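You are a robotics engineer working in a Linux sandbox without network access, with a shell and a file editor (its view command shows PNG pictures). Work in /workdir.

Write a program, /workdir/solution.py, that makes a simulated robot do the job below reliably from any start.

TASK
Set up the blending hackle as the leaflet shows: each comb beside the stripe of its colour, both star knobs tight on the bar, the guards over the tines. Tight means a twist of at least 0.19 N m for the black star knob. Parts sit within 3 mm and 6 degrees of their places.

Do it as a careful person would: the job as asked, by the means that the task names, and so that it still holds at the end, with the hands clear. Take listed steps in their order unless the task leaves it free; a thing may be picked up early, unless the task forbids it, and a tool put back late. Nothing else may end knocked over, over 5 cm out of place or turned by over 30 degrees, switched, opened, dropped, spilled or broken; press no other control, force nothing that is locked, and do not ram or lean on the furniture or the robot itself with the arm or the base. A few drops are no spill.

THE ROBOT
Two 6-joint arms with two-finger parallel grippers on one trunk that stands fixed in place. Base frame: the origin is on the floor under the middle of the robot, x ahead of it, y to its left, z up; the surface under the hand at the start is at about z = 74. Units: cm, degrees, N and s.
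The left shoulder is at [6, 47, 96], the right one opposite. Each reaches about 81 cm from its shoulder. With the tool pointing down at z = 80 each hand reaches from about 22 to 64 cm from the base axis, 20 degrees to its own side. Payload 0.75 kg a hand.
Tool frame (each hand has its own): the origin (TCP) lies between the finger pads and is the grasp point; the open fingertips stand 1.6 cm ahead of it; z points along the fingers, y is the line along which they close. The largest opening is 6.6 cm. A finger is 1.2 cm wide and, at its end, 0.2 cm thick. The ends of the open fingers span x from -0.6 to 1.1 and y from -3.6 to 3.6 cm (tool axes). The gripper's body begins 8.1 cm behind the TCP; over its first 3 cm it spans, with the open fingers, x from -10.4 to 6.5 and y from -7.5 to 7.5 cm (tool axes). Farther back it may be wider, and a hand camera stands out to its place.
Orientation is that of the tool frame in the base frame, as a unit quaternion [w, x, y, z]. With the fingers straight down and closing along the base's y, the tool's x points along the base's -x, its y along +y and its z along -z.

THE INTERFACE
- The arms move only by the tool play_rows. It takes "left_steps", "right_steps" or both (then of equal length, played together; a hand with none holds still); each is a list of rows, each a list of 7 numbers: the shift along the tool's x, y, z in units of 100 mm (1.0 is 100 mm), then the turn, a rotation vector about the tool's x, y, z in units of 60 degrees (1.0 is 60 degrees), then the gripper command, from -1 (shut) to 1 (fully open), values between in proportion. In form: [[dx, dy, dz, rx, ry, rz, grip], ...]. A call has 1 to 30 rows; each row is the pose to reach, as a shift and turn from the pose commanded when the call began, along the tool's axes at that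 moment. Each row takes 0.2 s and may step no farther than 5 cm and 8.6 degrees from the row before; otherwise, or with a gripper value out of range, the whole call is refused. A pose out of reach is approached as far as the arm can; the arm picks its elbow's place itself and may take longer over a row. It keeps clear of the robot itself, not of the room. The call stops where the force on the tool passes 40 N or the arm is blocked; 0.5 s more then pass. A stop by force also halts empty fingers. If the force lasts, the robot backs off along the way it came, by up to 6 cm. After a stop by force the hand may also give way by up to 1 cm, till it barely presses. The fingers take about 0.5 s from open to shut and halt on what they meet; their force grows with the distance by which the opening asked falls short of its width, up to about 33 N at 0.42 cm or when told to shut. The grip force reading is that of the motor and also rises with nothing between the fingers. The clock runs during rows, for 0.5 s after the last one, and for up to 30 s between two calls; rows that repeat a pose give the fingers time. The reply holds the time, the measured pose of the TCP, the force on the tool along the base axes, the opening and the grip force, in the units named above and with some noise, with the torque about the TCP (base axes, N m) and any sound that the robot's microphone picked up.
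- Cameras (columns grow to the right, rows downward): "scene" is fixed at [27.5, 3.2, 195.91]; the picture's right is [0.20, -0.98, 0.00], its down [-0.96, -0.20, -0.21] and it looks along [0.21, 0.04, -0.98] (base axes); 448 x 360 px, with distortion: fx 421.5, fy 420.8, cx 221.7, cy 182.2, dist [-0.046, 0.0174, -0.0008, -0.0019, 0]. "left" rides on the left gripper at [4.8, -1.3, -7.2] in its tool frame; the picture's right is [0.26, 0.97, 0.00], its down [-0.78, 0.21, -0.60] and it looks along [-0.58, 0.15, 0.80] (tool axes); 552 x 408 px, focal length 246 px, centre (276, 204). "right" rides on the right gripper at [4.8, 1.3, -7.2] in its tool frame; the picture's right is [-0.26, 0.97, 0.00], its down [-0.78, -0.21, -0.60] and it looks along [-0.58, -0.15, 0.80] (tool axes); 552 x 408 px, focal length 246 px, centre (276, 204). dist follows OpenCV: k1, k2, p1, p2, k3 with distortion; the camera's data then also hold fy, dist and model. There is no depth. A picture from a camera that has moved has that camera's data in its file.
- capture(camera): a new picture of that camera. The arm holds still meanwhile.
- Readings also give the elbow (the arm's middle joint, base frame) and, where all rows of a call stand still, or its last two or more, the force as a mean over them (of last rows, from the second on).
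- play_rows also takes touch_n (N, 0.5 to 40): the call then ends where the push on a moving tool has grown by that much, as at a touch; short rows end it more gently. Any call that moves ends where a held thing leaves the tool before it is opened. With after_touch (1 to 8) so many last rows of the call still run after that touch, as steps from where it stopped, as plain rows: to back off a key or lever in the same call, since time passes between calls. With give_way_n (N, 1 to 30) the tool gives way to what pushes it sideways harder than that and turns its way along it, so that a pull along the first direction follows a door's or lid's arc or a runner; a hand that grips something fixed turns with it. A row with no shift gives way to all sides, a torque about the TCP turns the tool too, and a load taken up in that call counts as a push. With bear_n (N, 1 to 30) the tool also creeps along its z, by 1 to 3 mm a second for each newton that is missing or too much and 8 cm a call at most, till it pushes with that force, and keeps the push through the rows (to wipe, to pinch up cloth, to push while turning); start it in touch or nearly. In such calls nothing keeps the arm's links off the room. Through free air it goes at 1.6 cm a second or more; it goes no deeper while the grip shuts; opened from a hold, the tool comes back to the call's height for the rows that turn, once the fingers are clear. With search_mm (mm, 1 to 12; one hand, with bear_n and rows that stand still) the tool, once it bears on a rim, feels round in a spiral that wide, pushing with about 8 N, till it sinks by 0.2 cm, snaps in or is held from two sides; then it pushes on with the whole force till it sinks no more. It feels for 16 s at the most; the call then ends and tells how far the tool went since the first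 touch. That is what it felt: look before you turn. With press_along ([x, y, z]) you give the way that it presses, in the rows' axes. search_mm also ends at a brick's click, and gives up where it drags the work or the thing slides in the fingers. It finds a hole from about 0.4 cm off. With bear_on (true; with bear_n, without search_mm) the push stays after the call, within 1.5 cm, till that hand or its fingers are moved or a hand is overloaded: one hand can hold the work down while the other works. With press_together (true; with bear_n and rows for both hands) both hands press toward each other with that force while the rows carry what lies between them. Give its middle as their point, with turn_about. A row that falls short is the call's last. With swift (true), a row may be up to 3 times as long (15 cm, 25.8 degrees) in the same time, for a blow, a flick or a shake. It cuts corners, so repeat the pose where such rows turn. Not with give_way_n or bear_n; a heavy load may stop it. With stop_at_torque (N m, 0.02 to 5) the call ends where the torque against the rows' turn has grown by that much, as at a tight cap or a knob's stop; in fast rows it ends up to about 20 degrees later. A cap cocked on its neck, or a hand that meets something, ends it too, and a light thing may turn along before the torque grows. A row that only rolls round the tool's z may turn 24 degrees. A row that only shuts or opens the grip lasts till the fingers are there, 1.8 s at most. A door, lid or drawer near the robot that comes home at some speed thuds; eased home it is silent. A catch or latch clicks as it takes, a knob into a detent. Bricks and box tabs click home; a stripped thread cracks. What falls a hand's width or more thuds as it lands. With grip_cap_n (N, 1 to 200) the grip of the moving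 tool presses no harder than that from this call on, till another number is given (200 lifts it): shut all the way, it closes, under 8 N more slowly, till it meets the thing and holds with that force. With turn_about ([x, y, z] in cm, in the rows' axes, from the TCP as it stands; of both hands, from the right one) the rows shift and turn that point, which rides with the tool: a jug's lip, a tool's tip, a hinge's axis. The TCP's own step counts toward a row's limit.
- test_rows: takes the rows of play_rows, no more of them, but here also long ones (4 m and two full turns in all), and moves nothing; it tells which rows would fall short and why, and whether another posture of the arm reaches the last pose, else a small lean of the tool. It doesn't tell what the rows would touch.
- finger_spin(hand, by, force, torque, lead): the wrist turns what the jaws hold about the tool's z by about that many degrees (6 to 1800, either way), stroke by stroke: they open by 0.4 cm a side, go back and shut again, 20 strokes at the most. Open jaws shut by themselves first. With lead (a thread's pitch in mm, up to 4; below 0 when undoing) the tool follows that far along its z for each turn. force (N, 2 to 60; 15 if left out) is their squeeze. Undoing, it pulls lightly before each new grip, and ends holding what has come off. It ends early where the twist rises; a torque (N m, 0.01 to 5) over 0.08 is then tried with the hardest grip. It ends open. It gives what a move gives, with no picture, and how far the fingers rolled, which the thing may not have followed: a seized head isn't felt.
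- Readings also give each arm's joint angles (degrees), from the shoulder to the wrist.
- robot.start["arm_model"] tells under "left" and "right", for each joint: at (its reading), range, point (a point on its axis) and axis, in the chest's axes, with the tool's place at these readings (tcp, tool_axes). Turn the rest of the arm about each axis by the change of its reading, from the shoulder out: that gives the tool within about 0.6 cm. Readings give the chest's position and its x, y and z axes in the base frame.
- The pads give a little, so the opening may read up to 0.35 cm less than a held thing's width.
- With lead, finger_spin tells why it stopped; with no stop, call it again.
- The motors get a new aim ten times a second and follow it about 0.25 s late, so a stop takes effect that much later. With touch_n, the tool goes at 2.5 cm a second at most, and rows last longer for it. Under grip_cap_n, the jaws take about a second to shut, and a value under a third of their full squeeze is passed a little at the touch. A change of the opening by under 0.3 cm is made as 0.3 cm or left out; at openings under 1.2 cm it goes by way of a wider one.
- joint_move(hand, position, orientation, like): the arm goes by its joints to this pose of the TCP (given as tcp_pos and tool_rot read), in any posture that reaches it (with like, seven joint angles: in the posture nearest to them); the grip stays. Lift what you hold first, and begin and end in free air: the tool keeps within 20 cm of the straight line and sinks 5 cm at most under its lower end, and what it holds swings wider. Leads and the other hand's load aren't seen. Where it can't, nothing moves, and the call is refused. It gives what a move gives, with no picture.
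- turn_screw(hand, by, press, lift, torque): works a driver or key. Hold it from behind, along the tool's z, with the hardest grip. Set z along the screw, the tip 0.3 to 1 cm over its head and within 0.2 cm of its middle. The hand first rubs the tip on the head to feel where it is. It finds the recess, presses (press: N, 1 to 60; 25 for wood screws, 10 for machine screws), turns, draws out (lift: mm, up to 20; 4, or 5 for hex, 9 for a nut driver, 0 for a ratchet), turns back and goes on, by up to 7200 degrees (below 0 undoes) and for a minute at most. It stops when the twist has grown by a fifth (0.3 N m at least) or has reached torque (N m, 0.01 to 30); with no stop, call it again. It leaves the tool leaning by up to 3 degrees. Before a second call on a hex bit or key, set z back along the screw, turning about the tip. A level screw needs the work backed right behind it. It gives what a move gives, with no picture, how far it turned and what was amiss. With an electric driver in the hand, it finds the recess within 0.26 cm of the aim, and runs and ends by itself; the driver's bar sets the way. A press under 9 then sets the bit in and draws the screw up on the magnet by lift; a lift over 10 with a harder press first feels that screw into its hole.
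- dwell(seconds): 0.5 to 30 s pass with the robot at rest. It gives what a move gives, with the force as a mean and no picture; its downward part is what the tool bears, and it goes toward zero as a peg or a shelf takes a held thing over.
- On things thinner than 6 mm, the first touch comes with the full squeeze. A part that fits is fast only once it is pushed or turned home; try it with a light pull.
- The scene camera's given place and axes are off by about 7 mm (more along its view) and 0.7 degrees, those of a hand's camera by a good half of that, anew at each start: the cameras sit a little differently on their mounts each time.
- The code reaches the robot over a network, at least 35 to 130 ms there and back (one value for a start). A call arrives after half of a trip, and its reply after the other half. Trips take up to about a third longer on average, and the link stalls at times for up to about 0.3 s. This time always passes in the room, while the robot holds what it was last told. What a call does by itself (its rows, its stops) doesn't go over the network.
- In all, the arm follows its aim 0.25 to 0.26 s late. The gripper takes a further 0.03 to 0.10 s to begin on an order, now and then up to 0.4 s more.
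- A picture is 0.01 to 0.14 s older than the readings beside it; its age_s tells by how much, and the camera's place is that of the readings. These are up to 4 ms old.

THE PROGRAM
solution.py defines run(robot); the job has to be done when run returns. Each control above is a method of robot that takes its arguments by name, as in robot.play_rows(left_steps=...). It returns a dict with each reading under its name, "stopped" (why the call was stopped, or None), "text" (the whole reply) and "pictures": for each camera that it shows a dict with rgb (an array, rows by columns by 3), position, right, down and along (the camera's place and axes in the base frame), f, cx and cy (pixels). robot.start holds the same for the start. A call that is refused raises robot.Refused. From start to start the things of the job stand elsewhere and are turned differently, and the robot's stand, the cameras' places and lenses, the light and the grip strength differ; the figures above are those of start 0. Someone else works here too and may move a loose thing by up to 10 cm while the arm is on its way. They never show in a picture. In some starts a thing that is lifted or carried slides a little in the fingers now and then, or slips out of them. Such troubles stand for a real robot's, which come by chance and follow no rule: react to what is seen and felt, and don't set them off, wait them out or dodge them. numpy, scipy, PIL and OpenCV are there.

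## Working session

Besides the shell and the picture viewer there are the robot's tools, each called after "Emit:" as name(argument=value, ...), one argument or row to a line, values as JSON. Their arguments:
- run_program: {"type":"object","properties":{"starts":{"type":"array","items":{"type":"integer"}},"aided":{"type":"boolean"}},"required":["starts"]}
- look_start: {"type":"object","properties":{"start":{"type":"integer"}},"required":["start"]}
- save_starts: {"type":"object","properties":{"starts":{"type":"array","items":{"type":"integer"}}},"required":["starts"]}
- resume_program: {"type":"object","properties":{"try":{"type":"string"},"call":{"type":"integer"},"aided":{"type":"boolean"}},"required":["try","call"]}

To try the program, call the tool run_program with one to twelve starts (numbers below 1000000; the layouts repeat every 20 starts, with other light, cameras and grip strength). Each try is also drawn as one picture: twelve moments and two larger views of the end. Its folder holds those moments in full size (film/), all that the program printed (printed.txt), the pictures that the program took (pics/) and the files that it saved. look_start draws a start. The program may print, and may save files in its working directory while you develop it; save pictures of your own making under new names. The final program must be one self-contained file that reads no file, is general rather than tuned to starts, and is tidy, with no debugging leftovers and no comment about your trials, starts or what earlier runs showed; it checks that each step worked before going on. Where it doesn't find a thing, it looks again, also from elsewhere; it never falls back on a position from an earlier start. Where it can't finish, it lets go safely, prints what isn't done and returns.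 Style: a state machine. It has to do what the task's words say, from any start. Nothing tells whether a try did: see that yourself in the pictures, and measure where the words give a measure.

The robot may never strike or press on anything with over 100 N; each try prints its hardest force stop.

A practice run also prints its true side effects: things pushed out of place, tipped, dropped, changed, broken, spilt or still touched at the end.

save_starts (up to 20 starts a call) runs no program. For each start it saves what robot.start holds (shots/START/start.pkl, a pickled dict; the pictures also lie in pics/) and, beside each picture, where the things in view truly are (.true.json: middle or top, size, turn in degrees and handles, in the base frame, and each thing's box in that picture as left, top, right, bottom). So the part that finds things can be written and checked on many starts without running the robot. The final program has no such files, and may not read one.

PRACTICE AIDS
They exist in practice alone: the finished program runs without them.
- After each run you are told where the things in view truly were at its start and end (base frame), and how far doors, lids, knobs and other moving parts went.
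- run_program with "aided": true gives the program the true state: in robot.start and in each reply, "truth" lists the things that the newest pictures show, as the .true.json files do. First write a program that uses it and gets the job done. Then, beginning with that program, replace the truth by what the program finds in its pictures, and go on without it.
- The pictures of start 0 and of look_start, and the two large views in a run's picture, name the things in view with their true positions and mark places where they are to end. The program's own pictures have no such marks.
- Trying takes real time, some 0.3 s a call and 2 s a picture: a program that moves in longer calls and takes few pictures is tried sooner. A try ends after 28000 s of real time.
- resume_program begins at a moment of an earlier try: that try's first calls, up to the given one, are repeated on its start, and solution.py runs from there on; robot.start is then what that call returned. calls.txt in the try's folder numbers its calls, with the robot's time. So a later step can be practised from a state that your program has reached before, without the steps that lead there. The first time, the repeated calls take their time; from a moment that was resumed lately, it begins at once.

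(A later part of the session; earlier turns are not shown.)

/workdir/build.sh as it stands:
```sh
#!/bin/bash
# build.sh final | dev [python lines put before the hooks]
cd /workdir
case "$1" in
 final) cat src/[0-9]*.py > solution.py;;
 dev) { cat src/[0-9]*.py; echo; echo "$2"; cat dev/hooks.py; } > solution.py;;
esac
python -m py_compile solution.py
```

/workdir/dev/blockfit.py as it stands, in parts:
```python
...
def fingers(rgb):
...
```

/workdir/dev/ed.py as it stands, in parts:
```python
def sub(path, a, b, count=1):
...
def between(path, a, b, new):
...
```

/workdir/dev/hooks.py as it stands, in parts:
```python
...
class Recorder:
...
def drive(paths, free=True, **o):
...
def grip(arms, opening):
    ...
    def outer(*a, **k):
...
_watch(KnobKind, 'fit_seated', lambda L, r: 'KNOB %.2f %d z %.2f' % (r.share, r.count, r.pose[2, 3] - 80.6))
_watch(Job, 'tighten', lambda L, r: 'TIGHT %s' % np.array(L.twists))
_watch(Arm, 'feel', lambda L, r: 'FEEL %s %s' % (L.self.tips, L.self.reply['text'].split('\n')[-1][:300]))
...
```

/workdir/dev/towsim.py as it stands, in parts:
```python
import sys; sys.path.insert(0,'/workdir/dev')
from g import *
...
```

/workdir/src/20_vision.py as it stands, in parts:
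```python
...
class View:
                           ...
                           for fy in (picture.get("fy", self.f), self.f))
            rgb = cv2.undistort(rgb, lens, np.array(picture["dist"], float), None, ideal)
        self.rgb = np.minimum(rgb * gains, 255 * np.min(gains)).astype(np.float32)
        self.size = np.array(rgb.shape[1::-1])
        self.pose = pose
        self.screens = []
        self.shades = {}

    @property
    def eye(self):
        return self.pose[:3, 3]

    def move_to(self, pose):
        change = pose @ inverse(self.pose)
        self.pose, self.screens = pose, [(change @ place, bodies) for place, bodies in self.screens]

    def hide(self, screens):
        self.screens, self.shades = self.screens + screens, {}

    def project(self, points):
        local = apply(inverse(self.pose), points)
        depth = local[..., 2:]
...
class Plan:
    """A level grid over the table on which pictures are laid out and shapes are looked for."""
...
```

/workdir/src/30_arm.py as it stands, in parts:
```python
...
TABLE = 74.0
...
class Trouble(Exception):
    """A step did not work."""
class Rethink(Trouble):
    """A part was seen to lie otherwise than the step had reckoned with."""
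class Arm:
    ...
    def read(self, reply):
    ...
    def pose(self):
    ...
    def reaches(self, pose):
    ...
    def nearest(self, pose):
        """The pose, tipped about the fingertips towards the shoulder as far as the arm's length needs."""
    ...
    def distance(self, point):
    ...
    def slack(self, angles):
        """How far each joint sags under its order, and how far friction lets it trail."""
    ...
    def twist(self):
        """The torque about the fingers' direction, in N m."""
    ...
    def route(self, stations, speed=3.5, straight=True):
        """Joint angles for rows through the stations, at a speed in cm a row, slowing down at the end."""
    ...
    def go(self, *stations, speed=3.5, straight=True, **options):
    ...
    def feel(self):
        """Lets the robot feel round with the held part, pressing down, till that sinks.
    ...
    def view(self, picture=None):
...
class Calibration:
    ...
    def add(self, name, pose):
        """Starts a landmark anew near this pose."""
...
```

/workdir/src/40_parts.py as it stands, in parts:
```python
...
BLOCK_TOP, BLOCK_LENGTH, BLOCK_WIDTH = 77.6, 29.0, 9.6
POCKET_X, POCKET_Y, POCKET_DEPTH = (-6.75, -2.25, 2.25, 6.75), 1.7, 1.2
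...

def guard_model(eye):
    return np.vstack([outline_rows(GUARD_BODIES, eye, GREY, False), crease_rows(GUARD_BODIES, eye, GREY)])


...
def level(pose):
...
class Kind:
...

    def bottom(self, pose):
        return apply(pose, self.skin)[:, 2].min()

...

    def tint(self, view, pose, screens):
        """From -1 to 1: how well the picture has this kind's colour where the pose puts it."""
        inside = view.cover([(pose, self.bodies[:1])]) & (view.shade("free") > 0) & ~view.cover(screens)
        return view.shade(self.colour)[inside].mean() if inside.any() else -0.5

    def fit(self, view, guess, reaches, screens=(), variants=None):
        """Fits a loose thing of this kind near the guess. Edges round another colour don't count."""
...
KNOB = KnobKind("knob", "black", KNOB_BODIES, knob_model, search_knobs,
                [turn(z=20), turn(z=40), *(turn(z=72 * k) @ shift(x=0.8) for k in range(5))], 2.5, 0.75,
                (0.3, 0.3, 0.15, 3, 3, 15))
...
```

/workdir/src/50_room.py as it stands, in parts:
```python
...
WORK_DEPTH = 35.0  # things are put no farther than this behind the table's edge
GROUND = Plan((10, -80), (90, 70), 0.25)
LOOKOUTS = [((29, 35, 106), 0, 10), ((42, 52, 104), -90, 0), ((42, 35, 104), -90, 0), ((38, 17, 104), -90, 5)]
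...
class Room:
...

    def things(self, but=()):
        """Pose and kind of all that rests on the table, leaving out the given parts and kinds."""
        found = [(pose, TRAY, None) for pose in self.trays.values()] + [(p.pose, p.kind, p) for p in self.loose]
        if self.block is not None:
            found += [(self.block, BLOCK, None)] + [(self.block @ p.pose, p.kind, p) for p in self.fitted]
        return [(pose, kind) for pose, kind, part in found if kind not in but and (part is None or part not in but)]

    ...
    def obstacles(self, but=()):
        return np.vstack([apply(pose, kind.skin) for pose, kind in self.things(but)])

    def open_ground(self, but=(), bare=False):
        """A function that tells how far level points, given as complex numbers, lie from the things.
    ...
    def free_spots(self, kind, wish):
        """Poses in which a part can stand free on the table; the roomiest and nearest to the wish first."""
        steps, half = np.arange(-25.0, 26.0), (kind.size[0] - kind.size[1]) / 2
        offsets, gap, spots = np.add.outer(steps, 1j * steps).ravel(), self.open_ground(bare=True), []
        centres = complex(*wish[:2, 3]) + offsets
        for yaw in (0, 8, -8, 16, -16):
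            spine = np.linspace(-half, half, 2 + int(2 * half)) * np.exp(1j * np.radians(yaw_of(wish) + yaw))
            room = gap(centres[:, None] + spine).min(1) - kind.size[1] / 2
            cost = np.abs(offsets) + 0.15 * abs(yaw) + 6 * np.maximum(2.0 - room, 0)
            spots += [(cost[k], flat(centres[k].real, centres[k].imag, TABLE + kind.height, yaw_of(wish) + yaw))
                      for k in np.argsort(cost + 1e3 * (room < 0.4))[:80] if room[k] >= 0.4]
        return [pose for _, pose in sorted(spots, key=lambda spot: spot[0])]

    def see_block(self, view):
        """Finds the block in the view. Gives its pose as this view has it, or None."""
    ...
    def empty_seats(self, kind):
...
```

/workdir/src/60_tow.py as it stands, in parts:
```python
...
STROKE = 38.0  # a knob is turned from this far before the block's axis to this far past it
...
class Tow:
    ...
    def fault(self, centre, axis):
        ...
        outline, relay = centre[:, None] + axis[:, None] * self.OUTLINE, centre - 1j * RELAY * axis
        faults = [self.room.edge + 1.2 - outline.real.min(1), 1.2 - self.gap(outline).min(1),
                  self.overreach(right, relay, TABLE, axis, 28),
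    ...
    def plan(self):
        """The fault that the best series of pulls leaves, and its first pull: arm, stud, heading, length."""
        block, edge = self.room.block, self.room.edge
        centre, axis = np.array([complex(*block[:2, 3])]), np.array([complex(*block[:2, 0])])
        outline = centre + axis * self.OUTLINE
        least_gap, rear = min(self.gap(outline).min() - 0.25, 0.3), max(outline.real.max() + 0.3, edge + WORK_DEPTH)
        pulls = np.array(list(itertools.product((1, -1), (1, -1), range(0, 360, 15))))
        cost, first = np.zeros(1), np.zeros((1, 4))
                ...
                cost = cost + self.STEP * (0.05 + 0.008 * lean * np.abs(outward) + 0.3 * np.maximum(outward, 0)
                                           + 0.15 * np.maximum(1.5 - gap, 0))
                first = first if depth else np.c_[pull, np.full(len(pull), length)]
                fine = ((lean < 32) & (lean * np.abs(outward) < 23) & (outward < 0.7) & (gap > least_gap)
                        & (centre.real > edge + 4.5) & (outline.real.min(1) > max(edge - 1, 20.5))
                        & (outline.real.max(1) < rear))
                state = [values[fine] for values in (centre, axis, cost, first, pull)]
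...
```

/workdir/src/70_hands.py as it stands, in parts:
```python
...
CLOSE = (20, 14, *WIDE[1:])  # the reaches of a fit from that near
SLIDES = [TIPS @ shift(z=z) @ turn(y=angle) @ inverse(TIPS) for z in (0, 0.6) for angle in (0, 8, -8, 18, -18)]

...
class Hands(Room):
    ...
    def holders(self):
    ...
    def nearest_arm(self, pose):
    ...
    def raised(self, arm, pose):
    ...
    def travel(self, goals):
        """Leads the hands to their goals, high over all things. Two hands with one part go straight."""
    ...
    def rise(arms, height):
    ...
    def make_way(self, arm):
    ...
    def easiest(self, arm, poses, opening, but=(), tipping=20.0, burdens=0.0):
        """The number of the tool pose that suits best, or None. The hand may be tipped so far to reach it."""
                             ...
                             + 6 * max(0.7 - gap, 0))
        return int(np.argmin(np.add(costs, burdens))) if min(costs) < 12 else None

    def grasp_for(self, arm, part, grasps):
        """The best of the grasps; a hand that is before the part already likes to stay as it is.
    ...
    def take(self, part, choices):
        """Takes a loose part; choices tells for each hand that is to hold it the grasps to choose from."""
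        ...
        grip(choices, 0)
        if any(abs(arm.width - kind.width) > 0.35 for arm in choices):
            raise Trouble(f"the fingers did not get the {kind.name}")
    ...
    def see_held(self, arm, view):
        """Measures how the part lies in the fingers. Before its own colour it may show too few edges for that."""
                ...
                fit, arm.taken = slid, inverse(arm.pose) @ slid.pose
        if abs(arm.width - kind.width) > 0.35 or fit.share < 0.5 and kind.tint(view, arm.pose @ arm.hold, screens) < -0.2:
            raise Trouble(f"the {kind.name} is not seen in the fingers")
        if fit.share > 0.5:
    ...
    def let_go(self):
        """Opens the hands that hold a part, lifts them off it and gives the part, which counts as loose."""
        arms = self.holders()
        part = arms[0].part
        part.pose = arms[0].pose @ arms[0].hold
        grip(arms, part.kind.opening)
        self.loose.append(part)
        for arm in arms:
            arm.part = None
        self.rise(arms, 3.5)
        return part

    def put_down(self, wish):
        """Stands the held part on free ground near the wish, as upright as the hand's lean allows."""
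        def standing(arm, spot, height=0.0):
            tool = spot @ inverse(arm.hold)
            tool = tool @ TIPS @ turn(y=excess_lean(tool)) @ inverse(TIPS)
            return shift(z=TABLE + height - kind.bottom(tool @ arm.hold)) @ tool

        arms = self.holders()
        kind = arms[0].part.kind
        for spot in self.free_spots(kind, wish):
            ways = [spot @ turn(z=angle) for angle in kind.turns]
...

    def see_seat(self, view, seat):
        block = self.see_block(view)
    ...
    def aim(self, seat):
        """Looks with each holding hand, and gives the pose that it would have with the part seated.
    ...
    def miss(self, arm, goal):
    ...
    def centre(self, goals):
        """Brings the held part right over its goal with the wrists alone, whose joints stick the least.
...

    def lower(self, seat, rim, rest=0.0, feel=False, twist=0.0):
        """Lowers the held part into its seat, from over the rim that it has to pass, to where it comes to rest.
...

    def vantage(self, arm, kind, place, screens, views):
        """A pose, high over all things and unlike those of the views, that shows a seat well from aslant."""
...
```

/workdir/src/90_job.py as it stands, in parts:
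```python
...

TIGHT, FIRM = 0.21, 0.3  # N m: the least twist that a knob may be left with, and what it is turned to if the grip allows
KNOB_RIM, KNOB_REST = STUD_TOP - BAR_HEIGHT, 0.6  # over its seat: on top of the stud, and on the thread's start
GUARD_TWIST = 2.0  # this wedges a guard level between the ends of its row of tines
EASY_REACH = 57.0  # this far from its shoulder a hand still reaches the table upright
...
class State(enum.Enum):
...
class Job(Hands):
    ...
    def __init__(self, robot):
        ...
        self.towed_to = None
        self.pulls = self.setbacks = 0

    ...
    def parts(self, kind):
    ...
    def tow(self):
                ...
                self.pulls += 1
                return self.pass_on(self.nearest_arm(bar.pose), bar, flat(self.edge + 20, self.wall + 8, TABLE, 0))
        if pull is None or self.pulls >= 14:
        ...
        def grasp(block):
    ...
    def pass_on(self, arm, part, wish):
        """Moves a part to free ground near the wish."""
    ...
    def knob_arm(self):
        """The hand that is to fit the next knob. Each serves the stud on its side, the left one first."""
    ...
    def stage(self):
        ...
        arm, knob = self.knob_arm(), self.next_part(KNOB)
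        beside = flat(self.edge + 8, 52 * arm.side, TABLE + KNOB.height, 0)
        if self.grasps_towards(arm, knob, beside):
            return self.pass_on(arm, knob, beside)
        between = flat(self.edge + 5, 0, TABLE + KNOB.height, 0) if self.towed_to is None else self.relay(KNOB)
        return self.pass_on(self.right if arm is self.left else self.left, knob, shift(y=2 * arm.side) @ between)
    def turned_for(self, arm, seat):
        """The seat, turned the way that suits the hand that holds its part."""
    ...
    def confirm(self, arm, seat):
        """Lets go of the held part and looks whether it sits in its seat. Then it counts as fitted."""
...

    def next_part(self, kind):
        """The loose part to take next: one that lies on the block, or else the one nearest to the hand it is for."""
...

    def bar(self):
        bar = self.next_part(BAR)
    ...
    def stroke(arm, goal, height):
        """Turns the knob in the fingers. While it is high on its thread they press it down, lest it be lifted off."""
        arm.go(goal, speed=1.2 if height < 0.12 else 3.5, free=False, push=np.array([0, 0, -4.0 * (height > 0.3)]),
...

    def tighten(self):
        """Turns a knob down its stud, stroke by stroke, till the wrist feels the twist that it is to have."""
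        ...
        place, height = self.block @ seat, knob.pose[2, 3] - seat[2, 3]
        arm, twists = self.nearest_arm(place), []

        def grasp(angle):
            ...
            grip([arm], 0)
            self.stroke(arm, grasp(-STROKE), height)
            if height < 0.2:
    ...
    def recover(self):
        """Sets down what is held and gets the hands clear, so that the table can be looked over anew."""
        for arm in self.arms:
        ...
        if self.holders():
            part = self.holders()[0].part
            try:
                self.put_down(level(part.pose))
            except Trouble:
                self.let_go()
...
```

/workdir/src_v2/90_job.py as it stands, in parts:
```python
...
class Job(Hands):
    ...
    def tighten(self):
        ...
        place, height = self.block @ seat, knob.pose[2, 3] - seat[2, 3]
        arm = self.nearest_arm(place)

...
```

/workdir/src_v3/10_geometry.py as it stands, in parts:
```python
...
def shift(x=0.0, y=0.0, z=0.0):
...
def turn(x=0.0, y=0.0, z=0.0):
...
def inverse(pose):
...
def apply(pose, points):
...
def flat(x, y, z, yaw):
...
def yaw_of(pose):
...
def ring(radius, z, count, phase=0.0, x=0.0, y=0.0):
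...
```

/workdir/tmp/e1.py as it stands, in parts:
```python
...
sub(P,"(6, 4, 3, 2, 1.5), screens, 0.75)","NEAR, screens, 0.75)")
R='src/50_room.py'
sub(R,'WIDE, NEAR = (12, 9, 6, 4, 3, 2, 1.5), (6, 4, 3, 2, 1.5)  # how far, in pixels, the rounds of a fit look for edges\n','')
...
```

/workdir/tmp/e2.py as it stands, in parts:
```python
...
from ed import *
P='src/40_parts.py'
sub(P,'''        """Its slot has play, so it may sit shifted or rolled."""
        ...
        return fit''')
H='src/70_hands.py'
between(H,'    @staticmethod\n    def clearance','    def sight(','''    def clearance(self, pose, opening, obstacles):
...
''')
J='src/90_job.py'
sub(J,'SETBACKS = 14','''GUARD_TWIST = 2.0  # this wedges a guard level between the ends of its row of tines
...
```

```bash
cd /workdir && cp -r src src_v4 && cat > tmp/e.py <<'E'
import sys; sys.path.insert(0,'/workdir/dev')
from ed import *
# ---- room: the robot's stand
sub('src/50_room.py','''GROUND = Plan(''','''STAND = np.linspace((20, -70, 83.5), (20, 70, 83.5), 141)  # the front edge of the robot's own stand, with a margin
GROUND = Plan(''')
sub('src/50_room.py','''        return np.vstack([apply(pose, kind.skin) for pose, kind in self.things(but)])''',
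'''        return np.vstack([STAND, *(apply(pose, kind.skin) for pose, kind in self.things(but))])''')
sub('src/50_room.py','''    def things(self, but=()):''','''    @property
    def front(self):
        """Where the table begins to be of use: at its edge, or clear of the robot's stand."""
        return max(self.edge, STAND[0, 0] + 3.5)

    def things(self, but=()):''')
between('src/50_room.py','''        steps, half = np.arange(-25.0''','''    def see_block''','''        steps, half = np.arange(-30.0, 31.0), (kind.size[0] - kind.size[1]) / 2
        offsets, gap, spots = np.add.outer(steps, 1j * steps).ravel(), self.open_ground(bare=True), {}
        centres = complex(*wish[:2, 3]) + offsets
        for yaw in yaw_of(wish) + np.array([0, 8, -8, 16, -16]):
            spine = np.linspace(-half, half, 2 + int(2 * half)) * np.exp(1j * np.radians(yaw))
            room = gap(centres[:, None] + spine).min(1) - kind.size[1] / 2
            costs = np.abs(offsets) + 0.15 * abs(yaw - yaw_of(wish)) + 6 * np.maximum(2.0 - room, 0)
            for k in np.flatnonzero((room >= 0.4) & (centres.real > STAND[0, 0] + 8)):
                cell = np.round(offsets[k] / 2.5)
                spots[cell] = min(spots.get(cell, (np.inf,)), (costs[k], centres[k].real, centres[k].imag, yaw))
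        return [flat(x, y, TABLE + kind.height, yaw) for _, x, y, yaw in sorted(spots.values())]

''')
# ---- tow
sub('src/60_tow.py','self.room.edge + 1.2 - outline','self.room.front + 1.2 - outline')
sub('src/60_tow.py','block, edge = self.room.block, self.room.edge','block, edge = self.room.block, self.room.front')
sub('src/60_tow.py','''        least_gap, rear = min(self.gap(outline).min() - 0.25, 0.3), max(outline.real.max() + 0.3, edge + WORK_DEPTH)
''','''        least_gap = min(self.gap(outline).min() - 0.25, 0.3)
        front, rear = min(outline.real.min(), edge) - 0.3, max(outline.real.max() + 0.3, edge + WORK_DEPTH)
''')
sub('src/60_tow.py','''+ 0.15 * np.maximum(1.5 - gap, 0))''','''+ 0.15 * np.maximum(1.5 - gap, 0)
                                           + 0.3 * np.maximum(edge + 1 - outline.real.min(1), 0))''')
sub('src/60_tow.py','''                        & (centre.real > edge + 4.5) & (outline.real.min(1) > max(edge - 1, 20.5))
                        & (outline.real.max(1) < rear))''','''                        & (outline.real.min(1) > front) & (outline.real.max(1) < rear))''')
# ---- hands
sub('src/70_hands.py','''        if abs(arm.width - kind.width) > 0.35 or fit.share < 0.5 and kind.tint(view, arm.pose @ arm.hold, screens) < -0.2:
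''','''        if not kind.fills(arm.width) or fit.share < 0.5 and kind.tint(view, arm.pose @ arm.hold) < -0.2:
''')
sub('src/70_hands.py','''any(abs(arm.width - kind.width) > 0.35 for arm in choices)''','''not all(kind.fills(arm.width) for arm in choices)''')
sub('src/40_parts.py','def tint(self, view, pose, screens):','def tint(self, view, pose, screens=()):')
sub('src/40_parts.py','''    def bottom(self, pose):''','''    def fills(self, width):
        """Whether shut fingers that read this width may have it between them."""
        return max(self.width - 0.35, 0.05) < width < self.width + 0.35

    def bottom(self, pose):''')
between('src/70_hands.py','''        arms = self.holders()
        kind = arms[0].part.kind
        for spot in self.free_spots''','''    def see_seat''','''        arms = self.holders()
        kind = arms[0].part.kind
        for spot in self.free_spots(kind, wish):
            ways = [way for way in (spot @ turn(z=angle) for angle in kind.turns)
                    if all(arm.reaches(standing(arm, way)) for arm in arms)]
            best = self.easiest(arms[0], [standing(arms[0], way) for way in ways], kind.opening)
            if best is not None:
                return self.set_down(lambda arm: standing(arm, ways[best]))
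        raise Trouble(f"there is no room for the {kind.name}")

    def set_down(self, goal):
        """Carries the held part to where it rests on the ground; goal gives each hand's pose there."""
        arms = self.holders()
        self.travel({arm: arm.nearest(shift(z=1.5) @ goal(arm)) for arm in arms})
        for arm in arms:
            self.see_held(arm, arm.view())
        drive({arm: arm.route([arm.nearest(shift(z=-0.15) @ goal(arm))], 0.6) for arm in arms}, free=False)
        self.let_go()

''')
sub('src/70_hands.py','def standing(arm, spot, height=0.0):','def standing(arm, spot):')
sub('src/70_hands.py','TABLE + height - kind.bottom','TABLE - kind.bottom')
sub('src/70_hands.py','if min(costs) < 12 else None','if min(costs, default=np.inf) < 12 else None')
between('src/70_hands.py','''    def lower(self''','''    def vantage''','''    def hover(self, seat, height):
        """Brings the held part to this height over its seat, by looking and moving in turn. Gives the hands' goals."""
        for _ in range(5):
            goals = self.aim(seat)
            misses = np.array([self.miss(*goal) for goal in goals.items()])
            if np.linalg.norm(misses[:, :2], axis=1).max() < 0.12 and np.abs(misses[:, 2] - height).max() < 0.25:
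                break
            self.move_over(goals, [height], 0.5)
        return goals

    @staticmethod
    def move_over(goals, heights, speed, **options):
        drive({arm: arm.route([arm.nearest(shift(z=z) @ goal) for z in heights], speed)
               for arm, goal in goals.items()}, **options)

    def lower(self, seat, rim, rest=0.0, snug=True, feel=False, twist=0.0):
        """Lowers the held part into its seat, from over the rim that it has to pass, to where it comes to rest.

        A snug part is centred first and taken past the rim by a step of its own; then it is twisted so far.
        With feel, a hand that is left on the rim again feels round for the way in."""
        def sinks(targets, depth):
            self.move_over(targets, [depth], 0.4, free=False)
            limit = max(min((rim + rest) / 2, rest + 0.45), depth + 0.35)
            for arm, goal in goals.items():
                if feel and attempt > 1 and self.miss(arm, goal)[2] > limit:
                    arm.feel()
                    grip(goals, 0)
            return all(self.miss(arm, goal)[2] < limit for arm, goal in goals.items())

        self.travel({arm: self.raised(arm, self.block @ seat @ inverse(arm.hold)) for arm in self.holders()})
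        goals = self.aim(seat)
        self.move_over(goals, [max(min(self.miss(*goal)[2] for goal in goals.items()) - 1, rim + 1), rim + 1], 1.5)
        for attempt, (x, y) in enumerate(TRIALS):
            goals = self.hover(seat @ shift(x, y), rim + 0.3)
            twisted = {arm: goal @ arm.hold @ turn(z=twist) @ inverse(arm.hold) for arm, goal in goals.items()}
            if not snug or sinks(self.centre(goals), max(rim - 0.6, rest - 0.2)):
                if snug and rim - 0.6 < rest - 0.2 or sinks(twisted, rest - 0.2):
                    return
            self.move_over(goals, [rim + 0.9], 0.6)
        raise Trouble(f"the {self.holders()[0].part.kind.name} does not go into its place")

''')
sub('src/70_hands.py','''SLIDES =''','''TRIALS = np.r_[np.zeros((3, 2)), ring(0.1, 0, 4)[:, :2], ring(0.18, 0, 4, 45)[:, :2]]  # offsets from a seat, in turn
SLIDES =''')
# ---- job
between('src/90_job.py','TIGHT, FIRM','KNOB_RIM','''FIRM, FIRM_STROKES = 0.3, 3  # N m, well over the twist that a knob is to have; so many strokes have to meet it
''')
sub('src/90_job.py','''GUARD_TWIST =''','''NEAR_SEAT = 0.22  # a knob that is seen no higher over its seat may be on the bar
GUARD_TWIST =''')
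sub('src/90_job.py','self.pulls = self.setbacks = 0','self.pulls = self.firm_strokes = self.setbacks = 0')
sub('src/90_job.py','flat(self.edge + 20, self.wall + 8','flat(self.front + 20, self.wall + 8')
sub('src/90_job.py','flat(self.edge + 8, 52','flat(self.front + 8, 52')
sub('src/90_job.py','flat(self.edge + 5, 0,','flat(self.front + 5, 0,')
between('src/90_job.py','''    def next_part''','''    def bar(self)''','''    def queue(self, kind):
        """The loose parts of a kind in their turn: any that lies on the block, then the nearest to their hand."""
        arms = [self.knob_arm()] if kind is KNOB else self.arms
        return sorted(self.parts(kind), key=lambda part: min(arm.distance(part.pose[:3, 3]) for arm in arms)
                      - 100 * (kind.bottom(part.pose) > BLOCK_TOP - POCKET_DEPTH - 0.3))

    def comb(self):
        """Fills the farthest empty pocket, with a comb that the hand can take at the lean that it needs there."""
        combs = self.queue(self.kind)
        arm = self.nearest_arm(combs[0].pose)
        seat = max(self.empty_seats(self.kind), key=lambda seat: arm.distance((self.block @ seat)[:3, 3]))
        lean = next((lean for lean in range(4, 44, 2) if any(
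            arm.reaches(self.block @ seat @ shift(z=2.5) @ grasp) for grasp in self.kind.grasps(lean))), 44) + 2
        grasps = self.kind.grasps(lean)
        comb = next((comb for comb in combs if self.grasp_for(arm, comb, grasps) is not None), None)
        if comb is None:
            return self.pass_on(arm, combs[0], flat(47, 54 * arm.side, TABLE + self.kind.height, 0))
        self.make_way(arm)
        self.take(comb, {arm: grasps})
        seat = self.turned_for(arm, seat)
        self.lower(seat, POCKET_DEPTH, snug=False)
        self.confirm(arm, seat)
        return State.CHOOSE

''')
s=open('/workdir/src/90_job.py').read()
import re
s=re.sub(r'self\.next_part\((\w+)\)',r'self.queue(\1)[0]',s); open('/workdir/src/90_job.py','w').write(s)
between('src/90_job.py','''        """Turns the knob in the fingers. While''','''    def tighten''','''        """Turns the knob in the fingers, and tells whether the wrist met a firm twist with the knob on the bar.

        While it is high on its thread they press it down, lest it be lifted off. Only a slow stroke feels the twist."""
        arm.go(goal, speed=1.2 if height < NEAR_SEAT else 3.5, free=False, push=np.array([0, 0, -4.0 * (height > 0.3)]),
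               may_stop=True, stop_at_torque=FIRM)
        return height < NEAR_SEAT and ("torque" in (arm.reply["stopped"] or "") or arm.twist() > FIRM)

''')
sub('src/90_job.py','arm, twists = self.nearest_arm(place), []','arm = self.nearest_arm(place)')
between('src/90_job.py','''            self.stroke(arm, grasp(-STROKE), height)''','''    def guard''','''            self.firm_strokes += self.stroke(arm, grasp(-STROKE), height)
            if self.firm_strokes >= FIRM_STROKES or not KNOB.fills(arm.width):
                break
        held = KNOB.fills(arm.width)
        grip([arm], KNOB.width + 0.9 if held else 0)
        if held:
            arm.go(grasp(0))
        self.rise([arm], 3)
        grip([arm], KNOB.opening)
        if self.firm_strokes < FIRM_STROKES:
            raise Rethink("the knob is not tight yet")
        self.slack.remove(knob)
        self.firm_strokes = 0
        return State.CHOOSE

''')
sub('src/90_job.py','''            part = self.holders()[0].part
            try:
                self.put_down(level(part.pose))
''','''            try:
                self.set_down(lambda arm: arm.part.pose @ inverse(arm.hold))
''')
sub('src/90_job.py','"""Sets down what is held and gets','"""Puts back what is held and gets')
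sub('dev/hooks.py',"'TIGHT %s' % np.array(L.twists)","'TIGHT strokes %d height %.2f' % (L._, L.height)")
E
python tmp/e.py && ./build.sh final && grep -n "pads give\|width" src/70_hands.py | head; grep -h "grip [lr] 0.0" runs/024*/log.txt | awk '{print $6}' | sort -n | uniq -c | awk '{printf "%s:%s ",$2,$1}'; timeout 550 python dev/towsim.py 0 1 2 3 4 5 6 7 8 9 10 11 13
```

```text
149:        if not all(kind.fills(arm.width) for arm in choices):
170:        if not kind.fills(arm.width) or fit.share < 0.5 and kind.tint(view, arm.pose @ arm.hold) < -0.2:
0.0:3 0.12:2 0.13:12 0.14:16 0.16:5 0.17:4 0.18:10 0.19:3 0.2:8 0.52:4 0.53:18 0.54:4 0.55:1 0.57:1 0.59:5 0.62:1 0.63:1 0.64:1 0.65:1 0.68:2 0.76:1 0.78:1 0.8:1 1.0:1 1.04:1 1.49:2 1.5:2 1.51:2 2.24:6 2.25:9 2.26:2 2.27:5 2.46:30 2.47:41 2.48:84 2.49:32 2.5:50 2.51:53 2.52:137 2.53:5 2.54:7 2.55:32 0 edge 32.1 block 55 -0 -6: [0.0]l105/10(4.3) [0.0]l90/10(3.4) [0.0]l225/14(2.4) [0.0]r210/12(1.9) -> fault 0.0 at 39 1 -90 4s
1 edge 22.4 block 45 1 -137: [0.0]l165/14(3.7) -> fault 0.0 at 36 1 -111 1s
2 edge 31.6 block 54 3 -165: [0.0]r240/10(1.5) [0.0]l90/10(4.8) [0.0]r255/6(3.1) [0.0]l150/14(1.3) -> fault 0.0 at 41 3 -103 5s
3 edge 27.1 block 52 1 -85: [0.0]l195/6(12.5) [0.0]r180/12(7.8) -> fault 0.0 at 42 1 -97 2s
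4 edge 26.9 block 52 6 -14: [0.0]l135/4(6.4) [0.0]l225/14(0.9) [0.0]r330/6(6.0) [0.0]r195/16(1.8) -> fault 0.0 at 37 -2 -78 3s
5 edge 27.4 block 54 -3 -175: [0.0]r255/12(6.6) [0.0]r135/16(2.8) [0.0]l150/10(1.8) -> fault 0.0 at 38 -0 -104 4s
6 edge 21.6 block 47 -3 -148: [0.0]l165/10(3.9) [0.0]l135/10(3.5) -> fault 0.0 at 35 2 -113 2s
7 edge 26.9 block 51 7 168: ASIDE [0.0]l105/4(7.5) [0.0]l225/16(2.0) [0.0]r225/14(1.9) -> fault 0.0 at 37 -4 104 5s
8 edge 31.9 block 54 -6 3: [0.0]l90/12(5.4) [0.0]l90/14(4.2) [0.0]l225/14(3.6) [0.0]r210/10(3.3) -> fault 0.0 at 40 -0 -90 4s
9 edge 22.4 block 42 4 -8: [0.0]r270/16(3.7) [0.0]l105/14(5.3) [0.0]l165/8(2.6) -> fault 0.0 at 36 4 64 3s
10 edge 32.6 block 57 -5 20: [0.0]r225/10(1.1) [0.0]r120/6(0.3) [0.0]l90/10(4.2) [0.0]l165/14(1.2) -> fault 0.0 at 41 2 80 4s
11 edge 17.4 block 42 -5 -29: [0.0]l90/8(8.4) [0.0]r225/12(7.5) -> fault 0.0 at 36 -5 -65 2s
13 edge 26.9 block 48 -14 -178: [0.0]r135/8(0.4) [0.0]r270/2(0.4) [0.0]l60/16(6.7) [0.0]r195/16(1.6) -> fault 0.0 at 38 -5 107 2s
```

```bash
cd /workdir && ./build.sh dev "STOP = lambda j, s: j.setbacks > 5 or max(a.reply['clock'] for a in j.arms) > 2100" && python -m pyflakes solution.py 2>/dev/null | head; df -h /workdir | tail -1; du -sh runs
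```

```text
/dev/vda        252G  7.9G   74G  10% /
6.4G	runs
```

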